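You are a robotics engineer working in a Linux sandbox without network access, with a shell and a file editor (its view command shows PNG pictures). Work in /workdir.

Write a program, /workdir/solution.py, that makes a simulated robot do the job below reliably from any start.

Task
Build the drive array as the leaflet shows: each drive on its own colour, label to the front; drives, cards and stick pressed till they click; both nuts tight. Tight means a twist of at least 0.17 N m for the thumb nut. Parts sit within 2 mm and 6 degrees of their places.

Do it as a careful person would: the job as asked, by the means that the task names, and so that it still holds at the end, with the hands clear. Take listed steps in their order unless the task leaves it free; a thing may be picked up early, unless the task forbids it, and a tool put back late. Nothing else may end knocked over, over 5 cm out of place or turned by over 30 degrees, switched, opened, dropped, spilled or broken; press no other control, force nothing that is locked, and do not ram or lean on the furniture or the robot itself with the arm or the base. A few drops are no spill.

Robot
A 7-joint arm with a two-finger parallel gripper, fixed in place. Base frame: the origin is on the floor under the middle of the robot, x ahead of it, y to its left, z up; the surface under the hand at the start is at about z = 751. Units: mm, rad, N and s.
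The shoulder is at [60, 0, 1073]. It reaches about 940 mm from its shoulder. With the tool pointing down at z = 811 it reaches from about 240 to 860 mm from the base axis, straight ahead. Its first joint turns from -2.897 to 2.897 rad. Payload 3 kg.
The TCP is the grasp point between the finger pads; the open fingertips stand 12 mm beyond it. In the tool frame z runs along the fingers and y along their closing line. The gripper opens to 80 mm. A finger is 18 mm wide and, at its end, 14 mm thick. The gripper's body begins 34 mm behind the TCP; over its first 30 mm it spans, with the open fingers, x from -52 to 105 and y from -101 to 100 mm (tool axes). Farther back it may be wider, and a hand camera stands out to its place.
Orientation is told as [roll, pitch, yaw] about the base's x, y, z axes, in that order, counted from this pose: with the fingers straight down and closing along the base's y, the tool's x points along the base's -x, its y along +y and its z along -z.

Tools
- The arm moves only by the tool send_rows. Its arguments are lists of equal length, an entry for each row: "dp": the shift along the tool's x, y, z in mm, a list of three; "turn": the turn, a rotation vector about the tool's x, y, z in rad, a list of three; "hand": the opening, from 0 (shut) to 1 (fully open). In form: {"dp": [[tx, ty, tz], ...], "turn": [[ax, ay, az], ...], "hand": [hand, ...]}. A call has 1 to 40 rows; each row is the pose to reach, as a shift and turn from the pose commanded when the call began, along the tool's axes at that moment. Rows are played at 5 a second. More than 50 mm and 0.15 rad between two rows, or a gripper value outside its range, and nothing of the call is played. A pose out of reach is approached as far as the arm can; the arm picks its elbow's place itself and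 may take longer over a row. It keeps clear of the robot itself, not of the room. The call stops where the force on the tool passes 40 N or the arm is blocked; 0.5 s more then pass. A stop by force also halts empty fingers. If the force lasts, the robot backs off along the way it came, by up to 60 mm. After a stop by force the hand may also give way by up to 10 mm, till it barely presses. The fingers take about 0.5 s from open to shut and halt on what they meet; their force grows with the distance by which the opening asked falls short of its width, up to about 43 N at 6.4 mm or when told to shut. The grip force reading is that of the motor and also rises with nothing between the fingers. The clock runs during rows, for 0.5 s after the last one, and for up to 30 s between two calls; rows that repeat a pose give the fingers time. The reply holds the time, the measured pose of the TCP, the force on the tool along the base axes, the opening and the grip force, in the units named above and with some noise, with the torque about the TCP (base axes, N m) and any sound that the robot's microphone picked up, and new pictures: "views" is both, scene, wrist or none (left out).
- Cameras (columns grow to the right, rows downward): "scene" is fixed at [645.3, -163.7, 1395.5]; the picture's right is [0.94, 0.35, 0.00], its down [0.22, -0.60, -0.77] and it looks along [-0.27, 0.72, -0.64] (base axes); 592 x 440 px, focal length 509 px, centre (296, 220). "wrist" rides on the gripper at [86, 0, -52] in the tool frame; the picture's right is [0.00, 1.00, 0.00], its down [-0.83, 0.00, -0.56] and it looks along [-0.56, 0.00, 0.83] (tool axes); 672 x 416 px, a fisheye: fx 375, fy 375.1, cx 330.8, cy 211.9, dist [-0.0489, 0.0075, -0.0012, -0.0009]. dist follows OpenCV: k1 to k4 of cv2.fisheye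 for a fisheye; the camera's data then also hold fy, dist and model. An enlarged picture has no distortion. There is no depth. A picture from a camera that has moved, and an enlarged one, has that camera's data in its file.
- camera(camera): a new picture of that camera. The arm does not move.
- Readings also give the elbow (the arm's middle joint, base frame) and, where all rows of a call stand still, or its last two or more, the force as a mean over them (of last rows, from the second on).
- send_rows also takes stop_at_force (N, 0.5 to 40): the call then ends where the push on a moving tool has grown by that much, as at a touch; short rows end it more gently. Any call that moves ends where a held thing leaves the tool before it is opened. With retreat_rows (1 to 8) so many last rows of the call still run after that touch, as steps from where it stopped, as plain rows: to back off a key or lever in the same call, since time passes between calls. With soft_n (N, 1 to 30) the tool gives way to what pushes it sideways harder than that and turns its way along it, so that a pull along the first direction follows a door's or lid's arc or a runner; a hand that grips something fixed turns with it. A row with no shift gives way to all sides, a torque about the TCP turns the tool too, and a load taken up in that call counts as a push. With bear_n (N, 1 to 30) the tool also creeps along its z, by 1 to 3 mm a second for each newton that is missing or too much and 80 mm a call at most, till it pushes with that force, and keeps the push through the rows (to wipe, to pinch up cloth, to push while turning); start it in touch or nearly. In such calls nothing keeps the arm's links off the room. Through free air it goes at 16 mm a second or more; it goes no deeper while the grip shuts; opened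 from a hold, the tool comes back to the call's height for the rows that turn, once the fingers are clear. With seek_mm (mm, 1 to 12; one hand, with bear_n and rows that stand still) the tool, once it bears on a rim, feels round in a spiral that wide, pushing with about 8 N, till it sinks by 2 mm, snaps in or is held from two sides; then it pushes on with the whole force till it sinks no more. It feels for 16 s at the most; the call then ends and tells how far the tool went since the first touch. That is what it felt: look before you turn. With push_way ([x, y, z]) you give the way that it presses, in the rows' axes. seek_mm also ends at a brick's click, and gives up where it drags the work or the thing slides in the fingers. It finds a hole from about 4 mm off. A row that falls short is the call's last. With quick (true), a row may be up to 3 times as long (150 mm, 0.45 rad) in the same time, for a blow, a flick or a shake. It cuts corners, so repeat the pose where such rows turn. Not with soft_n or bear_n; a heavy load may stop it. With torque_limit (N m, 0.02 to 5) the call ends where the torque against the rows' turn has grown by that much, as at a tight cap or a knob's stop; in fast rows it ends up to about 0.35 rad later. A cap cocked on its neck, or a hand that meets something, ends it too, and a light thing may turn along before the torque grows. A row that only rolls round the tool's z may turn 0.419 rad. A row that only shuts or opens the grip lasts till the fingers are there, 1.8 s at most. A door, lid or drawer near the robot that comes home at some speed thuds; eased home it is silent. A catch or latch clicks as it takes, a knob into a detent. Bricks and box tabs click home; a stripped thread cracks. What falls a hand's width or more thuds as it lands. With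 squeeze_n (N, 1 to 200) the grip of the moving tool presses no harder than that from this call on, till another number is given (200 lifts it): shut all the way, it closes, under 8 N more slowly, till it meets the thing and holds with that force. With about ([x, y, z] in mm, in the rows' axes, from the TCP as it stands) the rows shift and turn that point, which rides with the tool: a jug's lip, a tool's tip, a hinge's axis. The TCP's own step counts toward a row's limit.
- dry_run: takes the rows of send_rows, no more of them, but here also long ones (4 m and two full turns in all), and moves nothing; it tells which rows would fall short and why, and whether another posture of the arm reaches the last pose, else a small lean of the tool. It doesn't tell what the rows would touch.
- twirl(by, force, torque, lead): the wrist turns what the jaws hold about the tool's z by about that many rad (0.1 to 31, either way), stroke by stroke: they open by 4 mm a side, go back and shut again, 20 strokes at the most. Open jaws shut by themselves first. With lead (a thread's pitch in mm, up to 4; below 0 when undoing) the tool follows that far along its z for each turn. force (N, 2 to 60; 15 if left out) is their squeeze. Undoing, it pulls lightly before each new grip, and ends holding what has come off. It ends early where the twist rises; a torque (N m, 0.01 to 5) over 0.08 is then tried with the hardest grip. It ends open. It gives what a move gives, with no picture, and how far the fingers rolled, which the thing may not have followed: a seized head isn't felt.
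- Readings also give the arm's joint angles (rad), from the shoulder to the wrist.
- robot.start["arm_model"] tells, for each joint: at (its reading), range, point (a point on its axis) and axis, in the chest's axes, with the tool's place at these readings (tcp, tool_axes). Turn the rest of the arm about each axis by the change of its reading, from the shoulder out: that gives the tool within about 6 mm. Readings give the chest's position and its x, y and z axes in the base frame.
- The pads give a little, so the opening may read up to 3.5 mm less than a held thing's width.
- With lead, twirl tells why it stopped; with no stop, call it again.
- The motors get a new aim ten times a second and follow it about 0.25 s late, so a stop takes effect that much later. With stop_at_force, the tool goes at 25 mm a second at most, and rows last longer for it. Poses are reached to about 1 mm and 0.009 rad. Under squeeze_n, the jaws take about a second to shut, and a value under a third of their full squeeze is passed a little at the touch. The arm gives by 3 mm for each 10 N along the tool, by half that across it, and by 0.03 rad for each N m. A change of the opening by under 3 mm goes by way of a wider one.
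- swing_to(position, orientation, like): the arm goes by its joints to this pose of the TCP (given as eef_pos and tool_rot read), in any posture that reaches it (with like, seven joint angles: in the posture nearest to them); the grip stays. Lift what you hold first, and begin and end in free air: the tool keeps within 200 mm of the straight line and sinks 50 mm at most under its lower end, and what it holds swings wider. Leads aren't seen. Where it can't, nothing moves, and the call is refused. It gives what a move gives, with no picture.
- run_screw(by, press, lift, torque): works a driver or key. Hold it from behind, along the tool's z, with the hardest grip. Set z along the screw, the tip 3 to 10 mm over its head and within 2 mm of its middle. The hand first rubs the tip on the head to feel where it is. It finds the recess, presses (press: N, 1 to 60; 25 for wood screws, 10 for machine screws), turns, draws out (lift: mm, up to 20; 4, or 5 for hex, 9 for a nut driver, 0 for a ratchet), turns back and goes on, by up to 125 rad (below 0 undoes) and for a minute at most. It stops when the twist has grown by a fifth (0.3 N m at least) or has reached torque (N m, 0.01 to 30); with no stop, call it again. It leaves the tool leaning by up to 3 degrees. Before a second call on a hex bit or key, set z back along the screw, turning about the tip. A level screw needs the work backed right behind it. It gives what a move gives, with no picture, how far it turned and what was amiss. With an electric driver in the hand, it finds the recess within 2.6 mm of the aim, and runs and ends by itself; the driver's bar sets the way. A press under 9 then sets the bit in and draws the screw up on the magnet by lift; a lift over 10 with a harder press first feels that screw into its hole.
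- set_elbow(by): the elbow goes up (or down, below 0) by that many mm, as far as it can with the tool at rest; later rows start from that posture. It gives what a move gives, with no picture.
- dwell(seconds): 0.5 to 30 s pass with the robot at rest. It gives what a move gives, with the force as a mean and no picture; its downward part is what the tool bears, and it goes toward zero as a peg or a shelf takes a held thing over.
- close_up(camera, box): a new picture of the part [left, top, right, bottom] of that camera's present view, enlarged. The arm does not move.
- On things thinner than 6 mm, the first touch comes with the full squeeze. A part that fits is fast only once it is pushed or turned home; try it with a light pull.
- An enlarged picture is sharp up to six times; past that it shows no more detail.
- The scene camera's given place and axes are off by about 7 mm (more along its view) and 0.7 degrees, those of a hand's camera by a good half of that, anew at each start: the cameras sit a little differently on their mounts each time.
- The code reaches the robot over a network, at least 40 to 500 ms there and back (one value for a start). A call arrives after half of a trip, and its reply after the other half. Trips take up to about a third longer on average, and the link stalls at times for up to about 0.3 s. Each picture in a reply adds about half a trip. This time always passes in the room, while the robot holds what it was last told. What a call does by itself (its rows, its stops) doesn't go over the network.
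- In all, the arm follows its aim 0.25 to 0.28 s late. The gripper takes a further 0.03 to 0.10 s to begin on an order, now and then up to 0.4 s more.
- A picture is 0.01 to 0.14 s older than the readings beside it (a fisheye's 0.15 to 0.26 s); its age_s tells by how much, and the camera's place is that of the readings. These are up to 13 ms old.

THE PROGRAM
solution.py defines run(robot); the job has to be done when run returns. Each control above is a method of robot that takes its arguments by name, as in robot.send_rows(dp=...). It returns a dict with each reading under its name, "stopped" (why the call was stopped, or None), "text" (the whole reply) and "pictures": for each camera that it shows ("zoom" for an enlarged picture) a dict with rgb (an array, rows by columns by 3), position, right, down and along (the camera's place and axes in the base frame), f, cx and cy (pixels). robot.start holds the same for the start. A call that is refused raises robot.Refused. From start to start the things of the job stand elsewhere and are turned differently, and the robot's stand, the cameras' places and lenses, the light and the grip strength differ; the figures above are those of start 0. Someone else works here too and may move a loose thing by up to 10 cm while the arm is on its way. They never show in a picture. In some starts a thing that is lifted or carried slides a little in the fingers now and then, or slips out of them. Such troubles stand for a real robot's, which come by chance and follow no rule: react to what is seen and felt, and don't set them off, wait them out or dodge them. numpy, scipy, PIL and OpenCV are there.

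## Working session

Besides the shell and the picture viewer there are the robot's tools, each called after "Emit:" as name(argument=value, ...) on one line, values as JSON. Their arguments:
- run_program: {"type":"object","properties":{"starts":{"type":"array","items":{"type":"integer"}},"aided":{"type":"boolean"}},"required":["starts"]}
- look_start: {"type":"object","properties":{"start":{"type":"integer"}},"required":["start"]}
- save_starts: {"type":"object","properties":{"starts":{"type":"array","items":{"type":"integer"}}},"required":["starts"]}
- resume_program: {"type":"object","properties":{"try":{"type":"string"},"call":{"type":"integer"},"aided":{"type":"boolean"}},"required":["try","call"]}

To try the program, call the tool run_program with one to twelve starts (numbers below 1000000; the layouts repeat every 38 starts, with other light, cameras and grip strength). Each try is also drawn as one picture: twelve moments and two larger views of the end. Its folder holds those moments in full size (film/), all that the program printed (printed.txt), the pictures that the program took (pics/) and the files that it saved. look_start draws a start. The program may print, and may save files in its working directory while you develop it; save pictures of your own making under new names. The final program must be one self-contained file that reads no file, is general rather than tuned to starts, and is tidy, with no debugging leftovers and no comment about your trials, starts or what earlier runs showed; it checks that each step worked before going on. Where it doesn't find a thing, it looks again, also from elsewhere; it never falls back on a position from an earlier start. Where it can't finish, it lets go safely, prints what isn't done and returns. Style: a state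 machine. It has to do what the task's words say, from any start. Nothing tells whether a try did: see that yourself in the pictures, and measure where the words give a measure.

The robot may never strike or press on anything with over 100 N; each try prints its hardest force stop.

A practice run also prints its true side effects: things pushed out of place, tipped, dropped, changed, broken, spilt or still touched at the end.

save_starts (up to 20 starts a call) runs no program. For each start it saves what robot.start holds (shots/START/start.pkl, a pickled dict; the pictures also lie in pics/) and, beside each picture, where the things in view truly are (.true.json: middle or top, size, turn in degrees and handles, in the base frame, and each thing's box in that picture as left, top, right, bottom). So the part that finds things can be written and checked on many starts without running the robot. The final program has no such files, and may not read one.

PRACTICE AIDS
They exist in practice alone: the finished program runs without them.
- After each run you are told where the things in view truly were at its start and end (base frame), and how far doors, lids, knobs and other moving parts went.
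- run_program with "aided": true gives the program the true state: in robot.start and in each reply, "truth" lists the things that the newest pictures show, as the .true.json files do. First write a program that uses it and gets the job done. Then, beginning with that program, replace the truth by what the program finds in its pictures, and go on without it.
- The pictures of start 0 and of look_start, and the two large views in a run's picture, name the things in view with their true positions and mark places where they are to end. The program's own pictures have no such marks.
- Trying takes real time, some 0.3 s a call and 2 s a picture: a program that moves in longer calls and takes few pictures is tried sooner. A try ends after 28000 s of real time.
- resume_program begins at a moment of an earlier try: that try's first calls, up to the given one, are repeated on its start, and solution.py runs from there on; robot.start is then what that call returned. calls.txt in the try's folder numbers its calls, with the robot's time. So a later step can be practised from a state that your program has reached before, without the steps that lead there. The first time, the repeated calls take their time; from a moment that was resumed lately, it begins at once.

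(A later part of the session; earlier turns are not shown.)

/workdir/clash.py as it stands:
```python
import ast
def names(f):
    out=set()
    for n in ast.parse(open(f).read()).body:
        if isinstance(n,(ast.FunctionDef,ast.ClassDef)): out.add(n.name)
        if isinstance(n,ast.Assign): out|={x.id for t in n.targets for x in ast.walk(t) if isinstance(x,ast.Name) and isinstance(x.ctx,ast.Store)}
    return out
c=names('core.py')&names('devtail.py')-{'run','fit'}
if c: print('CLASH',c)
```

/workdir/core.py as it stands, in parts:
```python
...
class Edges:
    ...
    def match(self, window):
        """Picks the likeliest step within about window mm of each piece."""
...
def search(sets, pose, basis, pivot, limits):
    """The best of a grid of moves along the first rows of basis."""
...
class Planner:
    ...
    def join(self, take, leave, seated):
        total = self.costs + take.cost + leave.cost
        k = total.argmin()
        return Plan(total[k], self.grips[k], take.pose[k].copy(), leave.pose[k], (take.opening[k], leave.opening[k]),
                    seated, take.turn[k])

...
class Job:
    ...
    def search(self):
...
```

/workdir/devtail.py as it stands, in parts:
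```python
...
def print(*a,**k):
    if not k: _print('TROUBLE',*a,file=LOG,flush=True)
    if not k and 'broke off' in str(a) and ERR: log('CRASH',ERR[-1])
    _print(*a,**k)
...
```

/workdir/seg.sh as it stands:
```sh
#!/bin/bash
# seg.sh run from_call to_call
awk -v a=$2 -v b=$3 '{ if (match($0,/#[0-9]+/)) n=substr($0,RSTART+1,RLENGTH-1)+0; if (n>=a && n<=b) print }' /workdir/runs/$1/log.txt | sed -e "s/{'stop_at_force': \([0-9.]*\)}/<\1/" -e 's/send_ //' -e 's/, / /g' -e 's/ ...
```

View /workdir/tmp/v.png

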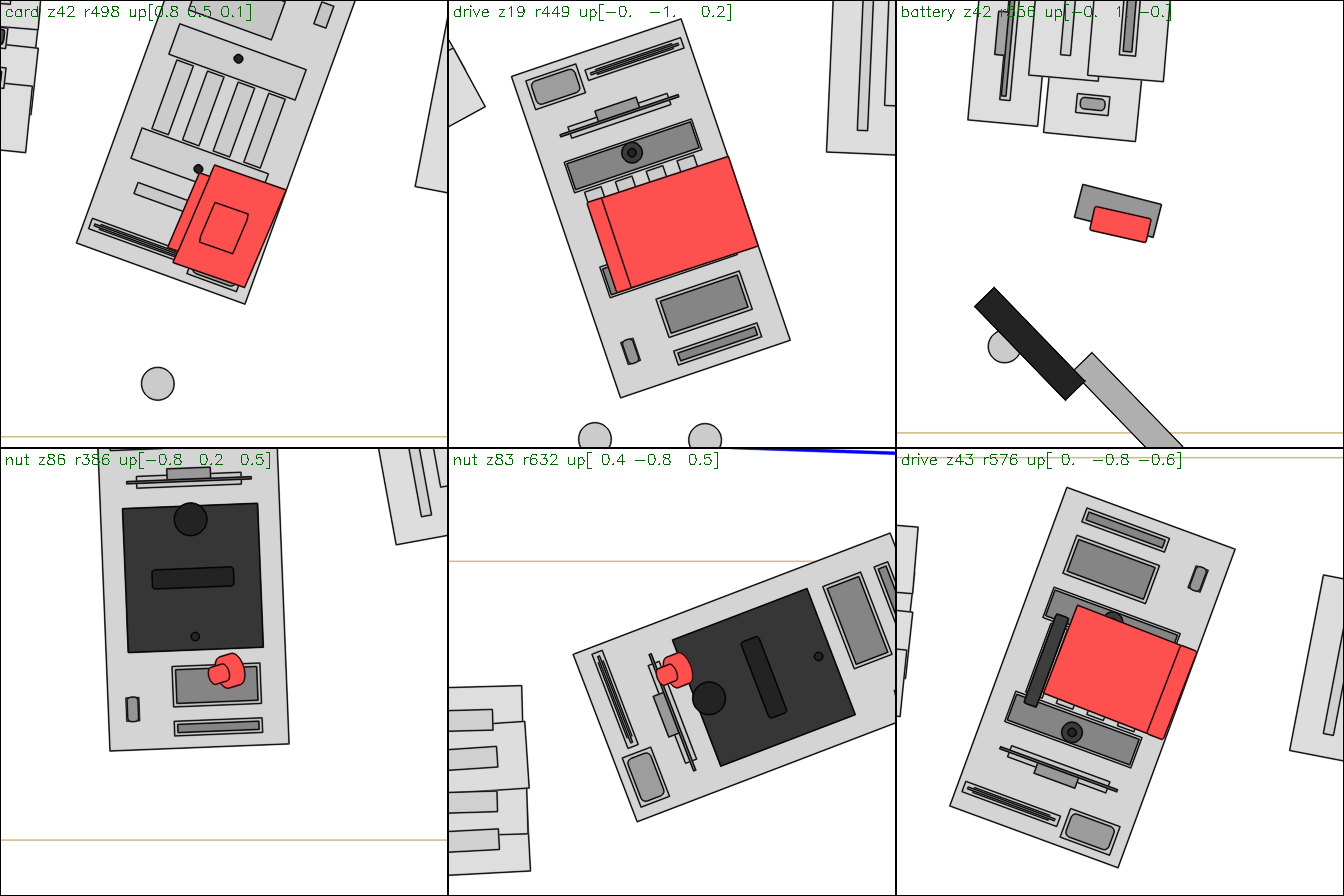

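```bash
cd /workdir && cat > t63.py <<'E'
import glob,re,numpy as np
for d in sorted(glob.glob('runs/0[34]*_start*')):
    try: L=open(d+'/log.txt').read().split('\n')
    except: continue
    ch=next((l for l in L if l.startswith('mount') or 'chassis [' in l),'')
    m=re.search(r'chassis \[(.*?)\] r\[(.*?)\]',' '.join(L[:12]))
    if not m: continue
    c=np.array(m[1].split(),float); yaw=np.radians(float(m[2].split()[2]))
    for i,l in enumerate(L):
        if 'left the fingers' in l:
            name=l.split('TROUBLE ')[1].split(':')[0]; mv=L[i-1].split(); st=next(x.split()[2] for x in L[i::-1] if re.match(r'#\d+ pic',x))
            row=re.search(r'in row (\d+)',L[i-1]); s=next((x for x in L[i:i+60] if ' study ' in x and 'mid' in x),None)
            t=''
            if s:
                mid=np.array(re.search(r'mid \[(.*?)\]',s)[1].split(),float)-c; z=np.array(re.search(r'z\[(.*?)\]',s)[1].split(),float)
                x,y=np.cos(yaw)*mid[0]+np.sin(yaw)*mid[1],-np.sin(yaw)*mid[0]+np.cos(yaw)*mid[1]; k=np.abs(z).argmax()
                t='%s%s%d %s'%(('XYU' if z[k]>0 else 'xyz')[k],'~' if abs(z[k])<.99 else '',mid[2],'CHASSIS' if abs(x)<135 and abs(y)<76 else '')
            print(d[5:].replace('_start',':'),name[-8:],st,mv[1][:5]+(mv[2]+'/'+row[1] if row else ''),t,end=' | ')
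E
python3 t63.py
```

```text
033:41  battery carry send_  | 033:41  battery carry send_11/3  | 033:41 fan align send_10/5  | 033:41 op plate carry send_11/9  | 033:41 humb nut carry send_11/10  | 033:42  battery carry swing  | 033:42  battery carry send_11/5  | 033:42  battery carry swing  | 033:42 t filter carry send_11/5  | 033:43 humb nut carry send_11/4  | 033:46 t filter carry swing  | 033:52 ory card align send_10/10  | 035:53 humb nut carry send_11/9  | 035:53 humb nut park send_10/1  | 035:57 humb nut carry send_11/8  | 035:61  battery carry swing  | 035:61 op plate carry send_11/6  | 035:66 humb nut lift send_8/3  | 035:67 ory card carry swing  | Traceback (most recent call last):
  File "/workdir/t63.py", line 11, in <module>
    name=l.split('TROUBLE ')[1].split(':')[0]; mv=L[i-1].split(); st=next(x.split()[2] for x in L[i::-1] if re.match(r'#\d+ pic',x))
         ~~~~~~~~~~~~~~~~~~~^^^
IndexError: list index out of range
```

```bash
cd /workdir && W=190 ./seg.sh 042_start110 419 625 | grep -v "^ at \|HELD\|chassis q" | head -60 | cut -c1-170;  W=190 ./seg.sh 042_start110 681 830 | grep  "plan\|STOP\|TROUB\|study\|reach" | head -20 | cut -c1-170
```

```text
 #419 3 F [0.09 0.03 0.07] o 59.6 
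#419 lift (1339s)
 fit 51 held filter q0.83 [29 27] d [0.9 0.1 -0.2] r[0.3 -1.2 -0.2] nom q0.79 [0.5 0.2 0.1] SURE s0.32
 TRUTH #426 carry white dust filter [629. 450. 753.] 109.0 90
DROPPED dust filter rise 67.2 tilt0.31 search
#426 search (1347s)
#449 choose (1428s)
#449 locate dust filter (1436s)
 fit 53 study filter q0.57 [54 78 78] d [-0.3 -35.9 29.4] r[-35.5 -105.9 -105.7] -> mid [451.5 610.5 780.9] z[0.61 -0. 0.79] s0.30
 fit 54 loose filter q0.19 [78] d [0.6 -3. -0.5] r[0.1 -0. 0.1] s0.58
 fit 55 loose filter q0.19 [78] d [0.6 -4.4 -0.5] r[0.1 -0. 0.1] s0.55
TROUBLE dust filter: it is not where it was
#461 search (1541s)
#482 choose (1581s)
#482 locate dust filter (1590s)
 fit 57 loose filter q0.26 [78] d [-3.3 1.7 2.6] r[0.1 -0.1 0.2] s0.70
 fit 58 loose filter q0.28 [78] d [-2. 2.5 1.5] r[-3.3 0.2 -4.3] s0.38
TROUBLE dust filter: it is not where it was
#485 search (1603s)
#506 choose (1645s)
#506 locate dust filter (1659s)
 fit 60 loose filter q0.27 [78] d [-3.3 1.4 2.5] r[0.1 0.2 0.1] s0.89
 fit 61 loose filter q0.26 [78] d [-3.3 0.7 2.5] r[0.1 0.2 0.1] s0.79
TROUBLE dust filter: it is not where it was
#509 search (1678s)
#530 choose (1724s)
#530 locate dust filter (1737s)
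 fit 63 loose filter q0.27 [78] d [-3.2 0.2 2.4] r[0.1 0.2 0.2] s0.98
 fit 64 loose filter q0.27 [78] d [-1.9 -1.4 1.5] r[-3.3 -0.1 -4.3] s0.34
TROUBLE dust filter: it is not where it was
#533 search (1753s)
#555 choose (1844s)
#555 locate dust filter (1854s)
 fit 66 study filter q0.47 [54 78 78] d [-7.8 -17.9 24.2] r[-86.7 25.8 25.4] -> NONE s0.18
TROUBLE dust filter: it is not where it was sought
#564 search (1906s)
#586 choose (1994s)
#586 locate dust filter (2000s)
 fit 68 study filter q0.34 [54 78 78] d [8.2 8.5 42.] r[-2.3 -136.9 -6.1] -> NONE s0.29
TROUBLE dust filter: it is not where it was sought
#595 search (2047s)
#617 choose (2102s)
#617 locate dust filter (2108s)
 fit 70 study filter q0.65 [78 78 78] d [-39.3 -29.8 37.3] r[-29.4 110. 110.7] -> mid [486.2 632.3 789.4] z[-0.49 -0. 0.87] s0.15
 fit 71 loose filter q0.60 [58] d [2.3 0.4 1.3] r[-0. -0.2 2.1] s0.42
 fit 72 loose filter q0.60 [58] d [2. 3.3 1.2] r[0.1 0.3 -0.3] s0.37
TROUBLE dust filter: the hand has no room for it
 fit 85 study fan q0.91 [70 87 87] d [-0.4 0.5 60.8] r[179.7 -0.7 0.] -> mid [333.6 259.3 764.5] z[-1. 0. 0.] s0.05
 plan 0.6 w60 lean68 pad [-0. 0. 38.3] [73.7 73.7] False z-0 FALLEN [-1. 0. 0.]>[0. 0. 1.] 
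 #732 2 <5 F [-0.3 0.4 -0.4] o 73.9 STOP
TROUBLE fan: the fingers met something beside it
 fit 89 study fan q0.94 [87 87 70] d [-0.5 -0.4 -0.2] r[-0. 0.4 -0.] -> mid [333.7 259.4 764.4] z[-1. 0. 0.01] s0.05
 plan 0.6 w60 lean68 pad [-0. 0. 38.3] [73.7 73.7] False z-0 FALLEN [-1. 0. 0.]>[0. 0. 1.] 
 #756 2 <5 F [-0.1 -0.2 1.0] o 73.6 STOP
TROUBLE fan: the fingers met something beside it
 fit 93 study fan q0.99 [87 87 70] d [-0.4 30.1 29.8] r[90. 0.1 0.3] -> mid [333.4 259.3 764.3] z[-1. -0. 0.01] s0.05
 plan 0.6 w60 lean68 pad [-0. 0. 38.3] [73.7 73.7] False z-0 FALLEN [-1. 0. -0.]>[0. 0. 1.] 
 #779 2 <5 F [0.1 -0.1 1.5] o 73.6 STOP
TROUBLE fan: the fingers met something beside it
 fit 97 study fan q0.98 [87 87 70] d [-0.4 0. 59.9] r[-179.9 0.3 -0.3] -> mid [333.6 259.5 764.4] z[-1. -0. 0.] s0.05
 plan 0.6 w60 lean68 pad [-0. 0. 38.3] [73.7 73.7] False z-0 FALLEN [-1. 0. 0.]>[0. 0. 1.] 
 #800 5 <5 F [-0.1 0.1 0.0] o 73.7 out of reach approached as far as the arm can: row 2 (row 2: joint 7 at its end (1 is at the shoulder); short by 3.0 mm and 0.105 rad)
TROUBLE fan: the fingers met something beside it
 #801 10 <8 F [0.5 -0.2 0.5] o 73.7 out of reach approached as far as the arm can: row 1 (row 1: joint 7 at its end (1 is at the shoulder); short by 10.0 mm and 0.0 rad)
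TROUBLE fan: the hand was stopped as it rose (out of reach approached as far as the arm can)
 #802 10 {'soft_n': 2} F [-0.7 0.5 0.8] o 73.7 out of reach approached as far as the arm can: row 1 (row 1: joint 7 at its end (1 is at the shoulder); short by 1.0 mm and
 #803 9 <8 F [-0.4 0.4 0.4] o 73.7 out of reach approached as far as the arm can: row 1 (row 1: joint 7 at its end (1 is at the shoulder); short by 14.0 mm and 0.0 rad)
```

```bash
cd /workdir && wc -l src/*.py && cat build.sh dev.sh ed.py
```

```text
    95 src/10_head.py
   244 src/20_models.py
   243 src/30_vision.py
   229 src/35_finder.py
   221 src/40_arm.py
   149 src/50_room.py
   462 src/55_parts.py
   476 src/60_sight.py
   516 src/70_job.py
  2635 total
#!/bin/bash
# build.sh [dev tail]
cd /workdir; cat src/*.py > core.py; cat core.py $1 > solution.py
#!/bin/bash
# dev.sh [run_folder call] ["only list"]
cd /workdir; ./build.sh devtail.py
if [ -n "$1" ] && [ "$1" != "-" ]; then echo "RESUME=('/workdir/runs/$1',$2)" >> solution.py; fi
if [ -n "$3" ]; then echo "ONLY=$3" >> solution.py; fi
python3 -c "import ast;ast.parse(open('solution.py').read())"
python3 clash.py
def sub(path, old, new, count=1):
    path='/workdir/'+path; s=open(path).read(); assert old in s, (path, old); open(path,'w').write(s.replace(old,new,count))
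def span(path, start, end, new):
    path='/workdir/'+path; s=open(path).read(); i=s.index(start); k=s.index(end,i) if end else len(s); open(path,'w').write(s[:i]+new+s[k:])
J,A,S,P,R,V,M,F='src/70_job.py','src/40_arm.py','src/60_sight.py','src/55_parts.py','src/50_room.py','src/30_vision.py','src/20_models.py','src/35_finder.py'
```

```bash
cd /workdir && cat src/70_job.py
```

```text
# ----------------------------------------------------------------------------- the job

# How a part was felt to sit: not yet home; down at its seat; clicked, pressed or screwed home.
LOOSELY, DOWN, FIRMLY = range(3)


class Job:
    """The state machine: each state is a method that returns the next one's name.

    part: the one in work; held: its pose in the tool's axes; goal: where it is taken to;
    target: the tool's pose when it is there; proud: how far above its seat it was left; sits: how it was felt to.
    """
    PATIENCE, TORQUES = 12, (0.25, 0.25, 0.25, 0.25, 0.24, 0.23, 0.22, 0.21)

    def __init__(self, robot):
        self.arm = Arm(robot)
        self.scene = Scene(self.arm)
        self.state, self.setbacks = 'orient', 0
        self.part = self.plan = self.held = self.origin = self.goal = self.target = None
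        self.proud, self.tare, self.sits, self.stalled = 0.0, 0.0, LOOSELY, False

    def step(self):
        """Runs the present state; after a setback it goes on from an earlier one, till its patience is spent."""
        state = self.state
        try:
            self.state = getattr(self, state)()
            return
        except Trouble as trouble:
            why, self.state = trouble.args
        except Exception as error:
            why, self.state = f'the step "{state}" broke off ({error!r})', 'recover'
        print(f'{self.part.name if self.part else "chassis"}: {why}')
        self.setbacks += 1
        if self.setbacks > self.PATIENCE:
            self.state = 'end' if state == 'give_up' else 'give_up'

    # ------------------------------------------------------------------------- taking stock

    def orient(self):
        arm, scene = self.arm, self.scene
        if self.setbacks:
            arm.swing(flat(yaw=-0.1 * self.setbacks) @ arm.home @ flat(yaw=0.7 * (-1) ** self.setbacks))
        if not (scene.orient({camera: scene.eyes.picture(camera) for camera in ('wrist', 'scene')})
                and scene.calibrate_hand_camera()):
            scene.room = None
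            raise Trouble('it was not found', 'orient')
        return 'survey'

    def survey(self):
        scene = self.scene
        scene.sweep()
        if scene.measure_mat() > 70:
            raise Trouble('the mat is not where it seemed to be', 'survey')
        scene.take_stock()
        if any(part.pose is None for part in scene.parts) and scene.surveys < 3:
            return 'survey'
        scene.step_aside()
        if not scene.calibrate_scene_camera():
            raise Trouble('the scene camera does not show it', 'orient')
        scene.measure_leaflet()
        self.setbacks = 0
        return 'choose'

    def search(self):
        scene = self.scene
        self.clear_hand()
        scene.sweep()
        scene.refit_chassis(scene.pictures)
        scene.take_stock()
        for part in scene.parts:
            if part.pose is None:
                scene.guess(part)
        return 'choose'

    def choose(self):
        waiting = [part for part in self.scene.parts if not part.done]
        if not waiting:
            return 'finish'
        due = [part for part in waiting if part.step == waiting[0].step]
        if len(due) == 2 and all(part.pose is not None for part in due):
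            cost = self.scene.cost_of_order(*due)
            if cost > 2 and self.scene.cost_of_order(*due[::-1]) < cost - 0.1:
                due.reverse()
        self.part = min(due, key=lambda part: (part.hemmed, not part.strayed, part.pose is not None))
        if self.part.pose is None:
            raise Trouble('it was not found', 'search')
        return 'locate'

    def over_seat(self, pose, within):
        """Whether the part, at that pose, is in or above a free seat, to within so many mm; that is then the goal."""
        part, chassis = self.part, self.scene.chassis
        for seat in self.scene.free_seats(part):
            if gap_between(part.model, raised(pose, (seat - pose)[2, 3]), seat) < within:
                self.goal, self.proud, self.sits = seat, np.clip((pose - seat)[2, 3], 0, part.entry), LOOSELY
                part.seat = inverse(chassis) @ seat
                return True
        return False

    # ------------------------------------------------------------------------- taking a part

    def make_plan(self):
        """Plans the part's way; returns the tool's pose for taking it, or the present one if there is none."""
        self.scene.room.allow_for(self.part.model, self.part.pose)
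        self.plan = self.scene.planner(self.part).plan(self.part.pose, self.scene.free_seats(self.part))
        return self.plan.start @ self.plan.grip.hold if np.isfinite(self.plan.cost) else self.arm.aim

    def clearing(self, tool):
        """How far the hand has to rise from that pose to be above the part."""
        return apply(self.part.pose, self.part.model.corners)[:, 2].max() - apply(tool, HAND_CORNERS)[:, 2].min()

    def locate(self):
        part, scene = self.part, self.scene
        self.clear_hand()
        if part.strayed:
            scene.study(part)
            if self.over_seat(part.pose, 3):
                return 'check'
        pictures = [scene.look_at(part, self.make_plan())]
        found = scene.fit_loose(part, pictures, part.pose, 5)
        if found.quality < 0.75:
            found = max(found, scene.fit_loose(part, pictures, part.pose, 14), key=lambda f: f.quality)
        if found.quality < 0.45:
            raise Trouble('it is not where it was', 'search')
        part.pose = found.pose
        scene.settle_facing(part, pictures)
        for slant in (0.35, 0.5, 0.65):
            if part.kind in FACES and part.facing < 0.7:
                scene.look_at_face(part, slant)

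        tool = self.make_plan()
        if np.isinf(self.plan.cost):
            raise Trouble('the hand has no room for it', 'shove')
        if scene.room.margin(tool)[1] < 10:
            self.arm.set_grip(self.plan.openings[0])
        scene.travel(raised(tool, scene.free_height(part, tool, self.arm.grip, self.clearing(tool) + 25)))
        pictures.append(scene.close_picture(part, part.pose))
        found = scene.fit_loose(part, pictures, part.pose, 2)
        if scene.fit_loose(part, pictures[1:], found.pose, 1).quality < 0.4:
            raise Trouble('it is not where it was', 'search')
        self.plan = self.plan._replace(start=found.pose @ inverse(part.pose) @ self.plan.start)
        part.pose = found.pose
        return 'pick'

    def shove(self):
        """Pushes a hemmed-in part into the open; where that cannot be, the step's other part goes first."""
        part, scene, arm = self.part, self.scene, self.arm
        plan = None if scene.in_holder(part.pose) else scene.planner(part).shove(part.pose)
        if plan:
            tool, way = plan.start @ plan.grip.hold, (plan.end - plan.start)[:3, 3] * [1, 1, 0]
            arm.set_grip(0)
            scene.travel(raised(tool, scene.free_height(part, tool, 0, self.clearing(tool) + 20)))
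            if arm.lower(tool, TIP, (self.clearing(tool) + 8, 8, 3, 0.5), 3):
                arm.feel(shifted(arm.aim, way + 3 * unit(way)), 6, 4)
                part.pose = plan.end
                arm.feel(shifted(arm.aim, -2 * unit(way)), 6)
        else:
            part.hemmed += 1
        part.lose()
        return 'search'

    def grasp_pose(self):
        """The planned grip; on a standing part the fingers close level, so that they do not lever it."""
        start, hold = self.plan.start, self.plan.grip.hold
        plumb = upright(start) and not self.scene.in_holder(start) and lean_of(start) < 0.07
        R = ((levelled(start, 0) if plumb else start) @ hold)[:3, :3]
        if upright(start):
            R = rot(np.cross(R[:, 1], unit(R[:, 1] * [1, 1, 0]))) @ R
        return frame(apply(start @ hold, PAD) - R @ PAD, R)

    def draw_round(self):
        """Shuts the fingers lightly on a part that lies aslant between them, and draws it off the wall as it turns."""
        arm, plan, tool = self.arm, self.plan, self.arm.aim
        for slant in np.linspace(plan.turn, 0, 7):
            pose = spun(plan.start, apply(tool, PAD), -slant)
            arm.grip = min(arm.grip, plan.grip.width / np.cos(slant) + 20 * abs(np.tan(slant)))
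            arm.rows([shifted(tool, self.scene.room.off_wall(self.part.model, pose))] * 3, squeeze_n=5)
        arm.grip = 0.0
        arm.rest(5)
        if np.linalg.norm(arm.force) > 6:
            arm.grip = plan.openings[0]
        arm.rest(5, squeeze_n=200)

    def pick(self):
        part, arm, grip, tool = self.part, self.arm, self.plan.grip, self.grasp_pose()
        arm.set_grip(self.plan.openings[0])
        self.tare, above = arm.weigh(), self.clearing(tool)
        foot, way = apply(part.pose, part.model.corners)[:, 2].min(), unit(UP - tool[2, 1] * tool[:3, 1])
        scraping = apply(tool, TIPS)[:, 2].min() < foot + 1
        if not arm.lower(tool, PAD, (above + 14, above + 6, 8, 3, -1.5) if scraping else (above + 14, above + 6, 8, 0), way=way):
            if arm.pose[2, 3] - tool[2, 3] > 2.5 or apply(arm.pose, TIPS)[:, 2].min() > foot + 3:
                part.strayed = True
                raise Trouble('the fingers met something beside it', 'locate')
        error = inverse(arm.pose) @ tool
        if self.plan.turn:
            self.draw_round()
        else:
            arm.set_grip(0)
        if not max(grip.width - 4.5, arm.SHUT) < arm.opening < grip.width + 1.5 + 25 * abs(self.plan.turn):
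            arm.set_grip(self.plan.openings[0])
            part.strayed = True
            raise Trouble('the fingers did not close on it', 'locate')
        self.held = frame(error[:3, 3] * [1, 0, 1], rot(rotvec(error[:3, :3]) * [0, 1, 0])) @ inverse(grip.hold)
        self.origin, self.stalled, arm.holding, part.pose = self.plan.start, False, True, None
        return 'lift'

    def lift(self):
        """Lifts the part a little; sets it back if it is stuck, or if it has slid and can be taken afresh."""
        part, arm, taken_at = self.part, self.arm, self.arm.aim
        if not arm.feel(raised(taken_at, 22), 10) or arm.weigh() - self.tare > part.weight + 1:
            arm.feel(taken_at, 5, 2)
            part.strayed = part.last is not None
            self.let_go(self.origin, self.plan.openings[0])
            raise Trouble('it did not come free of its holder', 'locate')
        seen = self.scene.fit_held(part, self.held, self.scene.held_pictures(part, self.held), [0])
        slide = (arm.pose @ self.held - arm.pose @ seen.pose)[2, 3]
        if seen.slid and slide > (13 if self.scene.in_holder(self.origin) else 5) and self.setbacks < 3:
            arm.feel(taken_at, 3, 1)
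            if abs((arm.pose @ seen.pose - self.origin)[2, 3]) < 3:
                self.let_go(self.origin, self.plan.openings[0])
                raise Trouble('it slid in the fingers', 'locate')
        return 'carry'

    def outline(self):
        """Corners of the hand and its load, which may have slid a little."""
        load = apply(self.held, self.part.model.corners)
        return np.vstack([hand_corners(self.arm.opening), load, load - 10 * self.held[:3, 2]])

    def carry(self):
        scene, outline = self.scene, self.outline()
        scene.travel(scene.showing_pose(self.part, self.held, self.plan.end @ inverse(self.held), outline), outline)
        return 'examine'

    def follow_chassis(self):
        before = self.scene.chassis
        self.scene.refit_chassis([self.scene.eyes.picture('scene', padded(MODELS['chassis'], before, 100))])
        if self.plan.seated:
            self.plan = self.plan._replace(end=self.scene.chassis @ inverse(before) @ self.plan.end)

    def plan_onward(self, seats):
        return self.scene.planner(self.part, [self.plan.grip._replace(hold=inverse(self.held))]).onward(seats)

    def examine(self):
        """Measures how the part lies in the fingers, and plans anew if it has slid."""
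        part, scene = self.part, self.scene
        pictures, pivots = scene.held_pictures(part, self.held), [0, 0.14, -0.14]
        if self.stalled:
            self.follow_chassis()
            pivots += [0.28, -0.28]
        elif part.kind not in SWAYING:
            scene.refine_scene_camera(part, self.held, pictures)
        seen = scene.fit_held(part, self.held, pictures, pivots)
        if seen.slid or (seen.sure and (self.stalled or part.kind in SWAYING)):
            self.held = seen.pose
            if self.plan.seated or seen.slid:
                plan = self.plan_onward(scene.free_seats(part) if self.plan.seated else [])
                self.plan = plan if np.isfinite(plan.cost) else self.plan
        self.goal = self.plan.end
        if not self.plan.seated:
            return 'park'
        seat = min(scene.free_seats(part), key=lambda T: gap_between(part.model, T, self.goal))
        part.seat, self.proud = inverse(scene.chassis) @ seat, self.goal[2, 3] - seat[2, 3]
        return 'align'

    def let_go(self, pose, opening):
        """Opens the fingers, leaving the part at that pose, and draws them up from it."""
        arm = self.arm
        arm.set_grip(opening)
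        self.held, self.part.pose = None, pose
        way = self.scene.free_height(self.part, arm.aim, arm.grip, self.clearing(arm.aim) + 8)
        if not arm.feel(raised(arm.aim, way), 5, 8):
            raise Trouble('the fingers caught on something', 'recover')

    def clear_hand(self):
        self.scene.rise()
        self.arm.grip = 80.0

    def set_down(self, goal):
        arm, scene, tool = self.arm, self.scene, goal @ inverse(self.held)
        scene.travel(raised(tool, scene.free_height(self.part, tool, arm.opening, 30)), self.outline())
        if arm.lower(tool, self.held[:3, 3], (14, 6), 3):
            arm.feel(raised(arm.aim, -14), 3, 1)
        self.let_go(goal, max(self.plan.openings[1], arm.opening + 6))

    def park(self):
        """Stands the part on the mat, to take it with another grip."""
        self.part.parked, self.part.strayed = self.part.parked + 1, not upright(self.origin) or bool(self.plan.turn)
        self.set_down(self.goal)
        if self.part.parked > 5:
            raise Trouble('no grip takes it to its seat', 'locate')
        return 'locate'

    # ------------------------------------------------------------------------- setting a part in

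    def align(self):
        part, scene, arm = self.part, self.scene, self.arm
        tool, outline = scene.chassis @ part.seat @ inverse(self.held), self.outline()
        scene.travel(raised(tool, scene.free_height(part, tool, arm.opening, part.entry + 22)), outline)
        if not scene.check_chassis(part.seat[:3, 3], [(part.model, arm.pose @ self.held)]):
            scene.step_aside(outline)
            self.follow_chassis()
            raise Trouble('the chassis is not where it was', 'carry')
        self.goal = scene.chassis @ part.seat
        self.target = self.goal @ inverse(self.held)
        return 'insert'

    def height_left(self):
        """How far the foot of the held part, or else the fingertips, have still to go down."""
        point = TIP if self.held is None else self.held[:3, 3]
        return apply(self.arm.pose - self.target, point)[2]

    def sink(self, level, force, step=1):
        """Feels down to that height over the seat; tells whether it got there."""
        arm = self.arm
        if arm.feel(raised(arm.aim, level - self.height_left()), force, step) and self.height_left() > level + 1.5:
            arm.feel(raised(arm.aim, level - self.height_left()), max(force - arm.force[2], 2), step)
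        return self.height_left() < level + 1.5

    def slide_in(self, bottom, force):
        """Feels the part down to that height over its seat, seeking its way where it catches."""
        arm = self.arm
        while self.height_left() > bottom + 1.5 and not arm.clicked:
            left = self.height_left()
            push = 3 if self.part.kind == 'comb' and left > self.part.entry - 20 else force
            if 14 < left < self.part.entry - 14:
                arm.rest(3)
                arm.aim = shifted(arm.aim, np.round(0.12 * arm.force * [1, 1, 0]))
                free = self.sink(max(left - 20, 10, bottom), push, 3)
            else:
                free = self.sink(max(left - 20, bottom), push)
            left = self.height_left()
            if not free and left > bottom + 1.5:
                arm.seek(min(push, 10), 4)
                if self.height_left() > left - 1.5:
                    return False
        return True

    def find_grooves(self):
        """Taps a drive down lightly, here and to either side, till its foot is between the combs' teeth."""
        arm, over = self.arm, self.arm.aim
        for offset in (0, 4, -4, 8, -8):
            arm.rows([shifted(over, offset * self.goal[:3, 1])] * 2)
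            if self.sink(self.part.entry - 10, 4):
                arm.feel(raised(over, -23), 8, 2)
                return True
            arm.feel(raised(arm.aim, (over - arm.aim)[2, 3]), 4)
        return False

    def push_home(self, force):
        """Sets the part in and presses it down; tells whether it was felt or heard to be home."""
        part, arm = self.part, self.arm
        if not self.slide_in(min(part.entry - 4, 9) if part.click else 0, force):
            return False
        if not arm.clicked:
            self.sink(-7, 16 if part.click else force)
        if part.click and not arm.clicked and self.height_left() > -2:
            self.sink(-12, 30)
        return -2.5 < self.height_left() < (2.5 if arm.clicked else 1.7)

    def safe_force(self):
        """The push that neither turns the part in the fingers nor jams it on the posts."""
        lever = np.linalg.norm(apply(inverse(self.held), PAD)[:2])
        return float(np.clip(300 / (lever + 12), 5, 6 if self.part.kind in ON_POSTS else 16))

    def insert(self):
        part, arm = self.part, self.arm
        arm.clicked, self.sits, bottom = False, LOOSELY, THREAD if part.kind == 'nut' else self.proud
        if part.click and self.safe_force() < 10:
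            bottom = max(bottom, part.early)
        arm.lower(self.target, self.held[:3, 3], part.entry + np.array([14, 8, 3]))
        if self.height_left() > part.entry + 6 or (part.kind == 'drive' and not self.find_grooves()):
            entered = False
        elif bottom > 1:
            entered = self.slide_in(bottom + (part.kind == 'nut'), self.safe_force())
        else:
            entered = self.push_home(self.safe_force())
            self.sits = FIRMLY if entered and arm.clicked else DOWN if entered and not part.click else LOOSELY
        left = self.height_left()
        if part.kind == 'nut':
            entered &= left > THREAD - 2
        else:
            entered |= arm.clicked or -2.5 < left < min(part.entry / 2, 3.5)
        if not entered and (arm.feel(raised(arm.aim, 12), 4, 2) or left > part.entry - 3):
            self.stalled = True
            raise Trouble('it does not go in', 'carry')
        return 'release'

    def release(self):
        self.proud = max(self.height_left(), 0.0)
        self.let_go(self.goal, self.plan.openings[1])
        return 'check'

    def check(self):
        """Looks whether the part is down in its seat."""
        part, scene, heights = self.part, self.scene, np.arange(0, self.proud + 10, 3)
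        self.clear_hand()
        fits = scene.fit_seated(part, self.goal, heights)
        if self.sits == LOOSELY and max(map(evidence, fits)) < 4:
            part.pose = self.goal
            scene.look_at(part, self.arm.aim)
            scene.check_chassis(part.seat[:3, 3], [])
            self.goal = scene.chassis @ part.seat
            fits = scene.fit_seated(part, self.goal, heights)
        best = max(fits, key=lambda f: f.quality)
        self.proud = best.pose[2, 3] - self.goal[2, 3]
        if self.sits == FIRMLY:
            home = self.proud < 2 or best.quality < max(fits[0].quality + 0.25, 0.6)
        elif self.sits == DOWN:
            home = self.proud < 1.5 or best.quality < 0.6
        else:
            home = self.proud < 1.5 and best.quality > 0.6 and not part.click and part.kind != 'nut'
        if home:
            part.done, part.pose, self.setbacks = True, self.goal, 0
            return 'choose'
        if best.quality < 0.35:
            part.pose, part.last, part.strayed = self.goal, self.goal, True
            raise Trouble('it is not at its seat', 'locate')
        part.pose = best.pose
        if self.sits == FIRMLY:
            raise Trouble('it is not down in its seat', 'tighten' if part.kind == 'nut' else 'locate')
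        return 'tighten' if part.kind == 'nut' else 'press'

    def press(self):
        """Presses the part home with the tips of the shut fingers."""
        part, scene, arm = self.part, self.scene, self.arm
        planner = scene.planner(part, presses_of(part.kind)) if presses_of(part.kind) else None
        costs = planner.costs + planner.choose([self.goal], {0: 0}).cost if planner else np.array([np.inf])
        if np.isinf(costs.min()) or self.proud > 14:
            raise Trouble('it is not down in its seat', 'locate')
        self.target = self.goal @ planner.holds[costs.argmin()]
        arm.set_grip(0)
        scene.travel(raised(self.target, scene.free_height(part, self.target, 0, self.proud + 20)))
        arm.clicked = False
        arm.lower(self.target, TIP, self.proud + np.array([12, 6]))
        if not self.push_home(10):
            raise Trouble('it cannot be pressed home', 'locate')
        self.proud, self.sits = 0.0, FIRMLY
        return 'check'

    def screw_down(self, seat, proud):
        """Twirls the nut that stands so far above its seat till it is tight; tells whether it is."""
        arm, scene = self.arm, self.scene
        tools = np.array([frame(seat[:3, 3] + UP * (19 + proud), turn[:3, :3] @ TOOL_DOWN) for turn in self.part.twins])
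        tool = tools[np.abs(arm.chain.solve(tools).joints[:, 5] + 1.8).argmin()]
        scene.travel(raised(tool, 45))
        arm.set_grip(34)
        heights = (24, 16, 6, 0)
        for torque in self.TORQUES:
            if not arm.lower(tool, PAD, heights):
                break
            stop = arm.twirl(4 * np.pi, torque)
            if stop:
                arm.set_grip(36)
                return 'twist' in stop
            turn = flat(*seat[:2, 3], arm.pose[2, 3], yaw_of(arm.pose @ frame(R=TOOL_DOWN)))
            tool, heights = turn @ frame(R=TOOL_DOWN), (5, 0)
        return False

    def tighten(self):
        self.sits = FIRMLY if self.screw_down(self.goal, self.proud) else LOOSELY
        if self.sits == LOOSELY:
            raise Trouble('it has not come tight', 'check')
        return 'check'

    # ------------------------------------------------------------------------- mishaps and the end

    def trace(self):
        """Where to look for a part that the fingers no longer hold: at its seat, where it stood, or all over."""
        part, pose, self.held = self.part, self.arm.pose @ self.held, None
        if self.over_seat(pose, 10):
            return 'check'
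        part.pose, part.last, part.strayed = self.origin if distance(pose, self.origin) < 40 else None, pose, True
        return 'search' if part.pose is None else 'locate'

    def lost(self):
        arm = self.arm
        arm.rest(5)
        arm.holding = self.stalled = arm.opening > arm.SHUT
        return 'carry' if arm.holding else self.trace()

    def recover(self):
        """The arm has met something; it draws up, and leaves what it holds if that is stuck."""
        arm, state = self.arm, 'search' if self.part else 'orient'
        if self.held is not None:
            self.stalled = True
            if arm.feel(raised(arm.aim, 20), 8, 2):
                return 'carry'
            arm.set_grip(self.plan.openings[1])
            state = self.trace()
        arm.rows(line(arm.aim, raised(arm.aim, 40), 4), soft_n=2)
        return state

    def finish(self):
        """Tries the first nut again, since the second one draws the plate down too."""
        self.part = next(p for p in self.scene.parts if p.kind == 'nut' and p is not self.part)
        if not self.screw_down(self.part.pose, 0.0):
            raise Trouble('it has not come tight', 'finish')
        self.scene.travel(self.arm.home)
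        print('The drive array is built.')
        return 'end'

    def give_up(self):
        """Tells what is left, sets down what the hand holds, and draws the hand clear."""
        print('Not done:', ', '.join(p.name for p in self.scene.parts if not p.done) or 'the last try of the nuts')
        if self.held is not None:
            plan = self.plan_onward([])
            self.set_down(plan.end if np.isfinite(plan.cost) else self.origin)
        if self.scene.room:
            self.scene.rise()
        return 'end'


def run(robot):
    job = Job(robot)
    while job.state != 'end':
        job.step()
```

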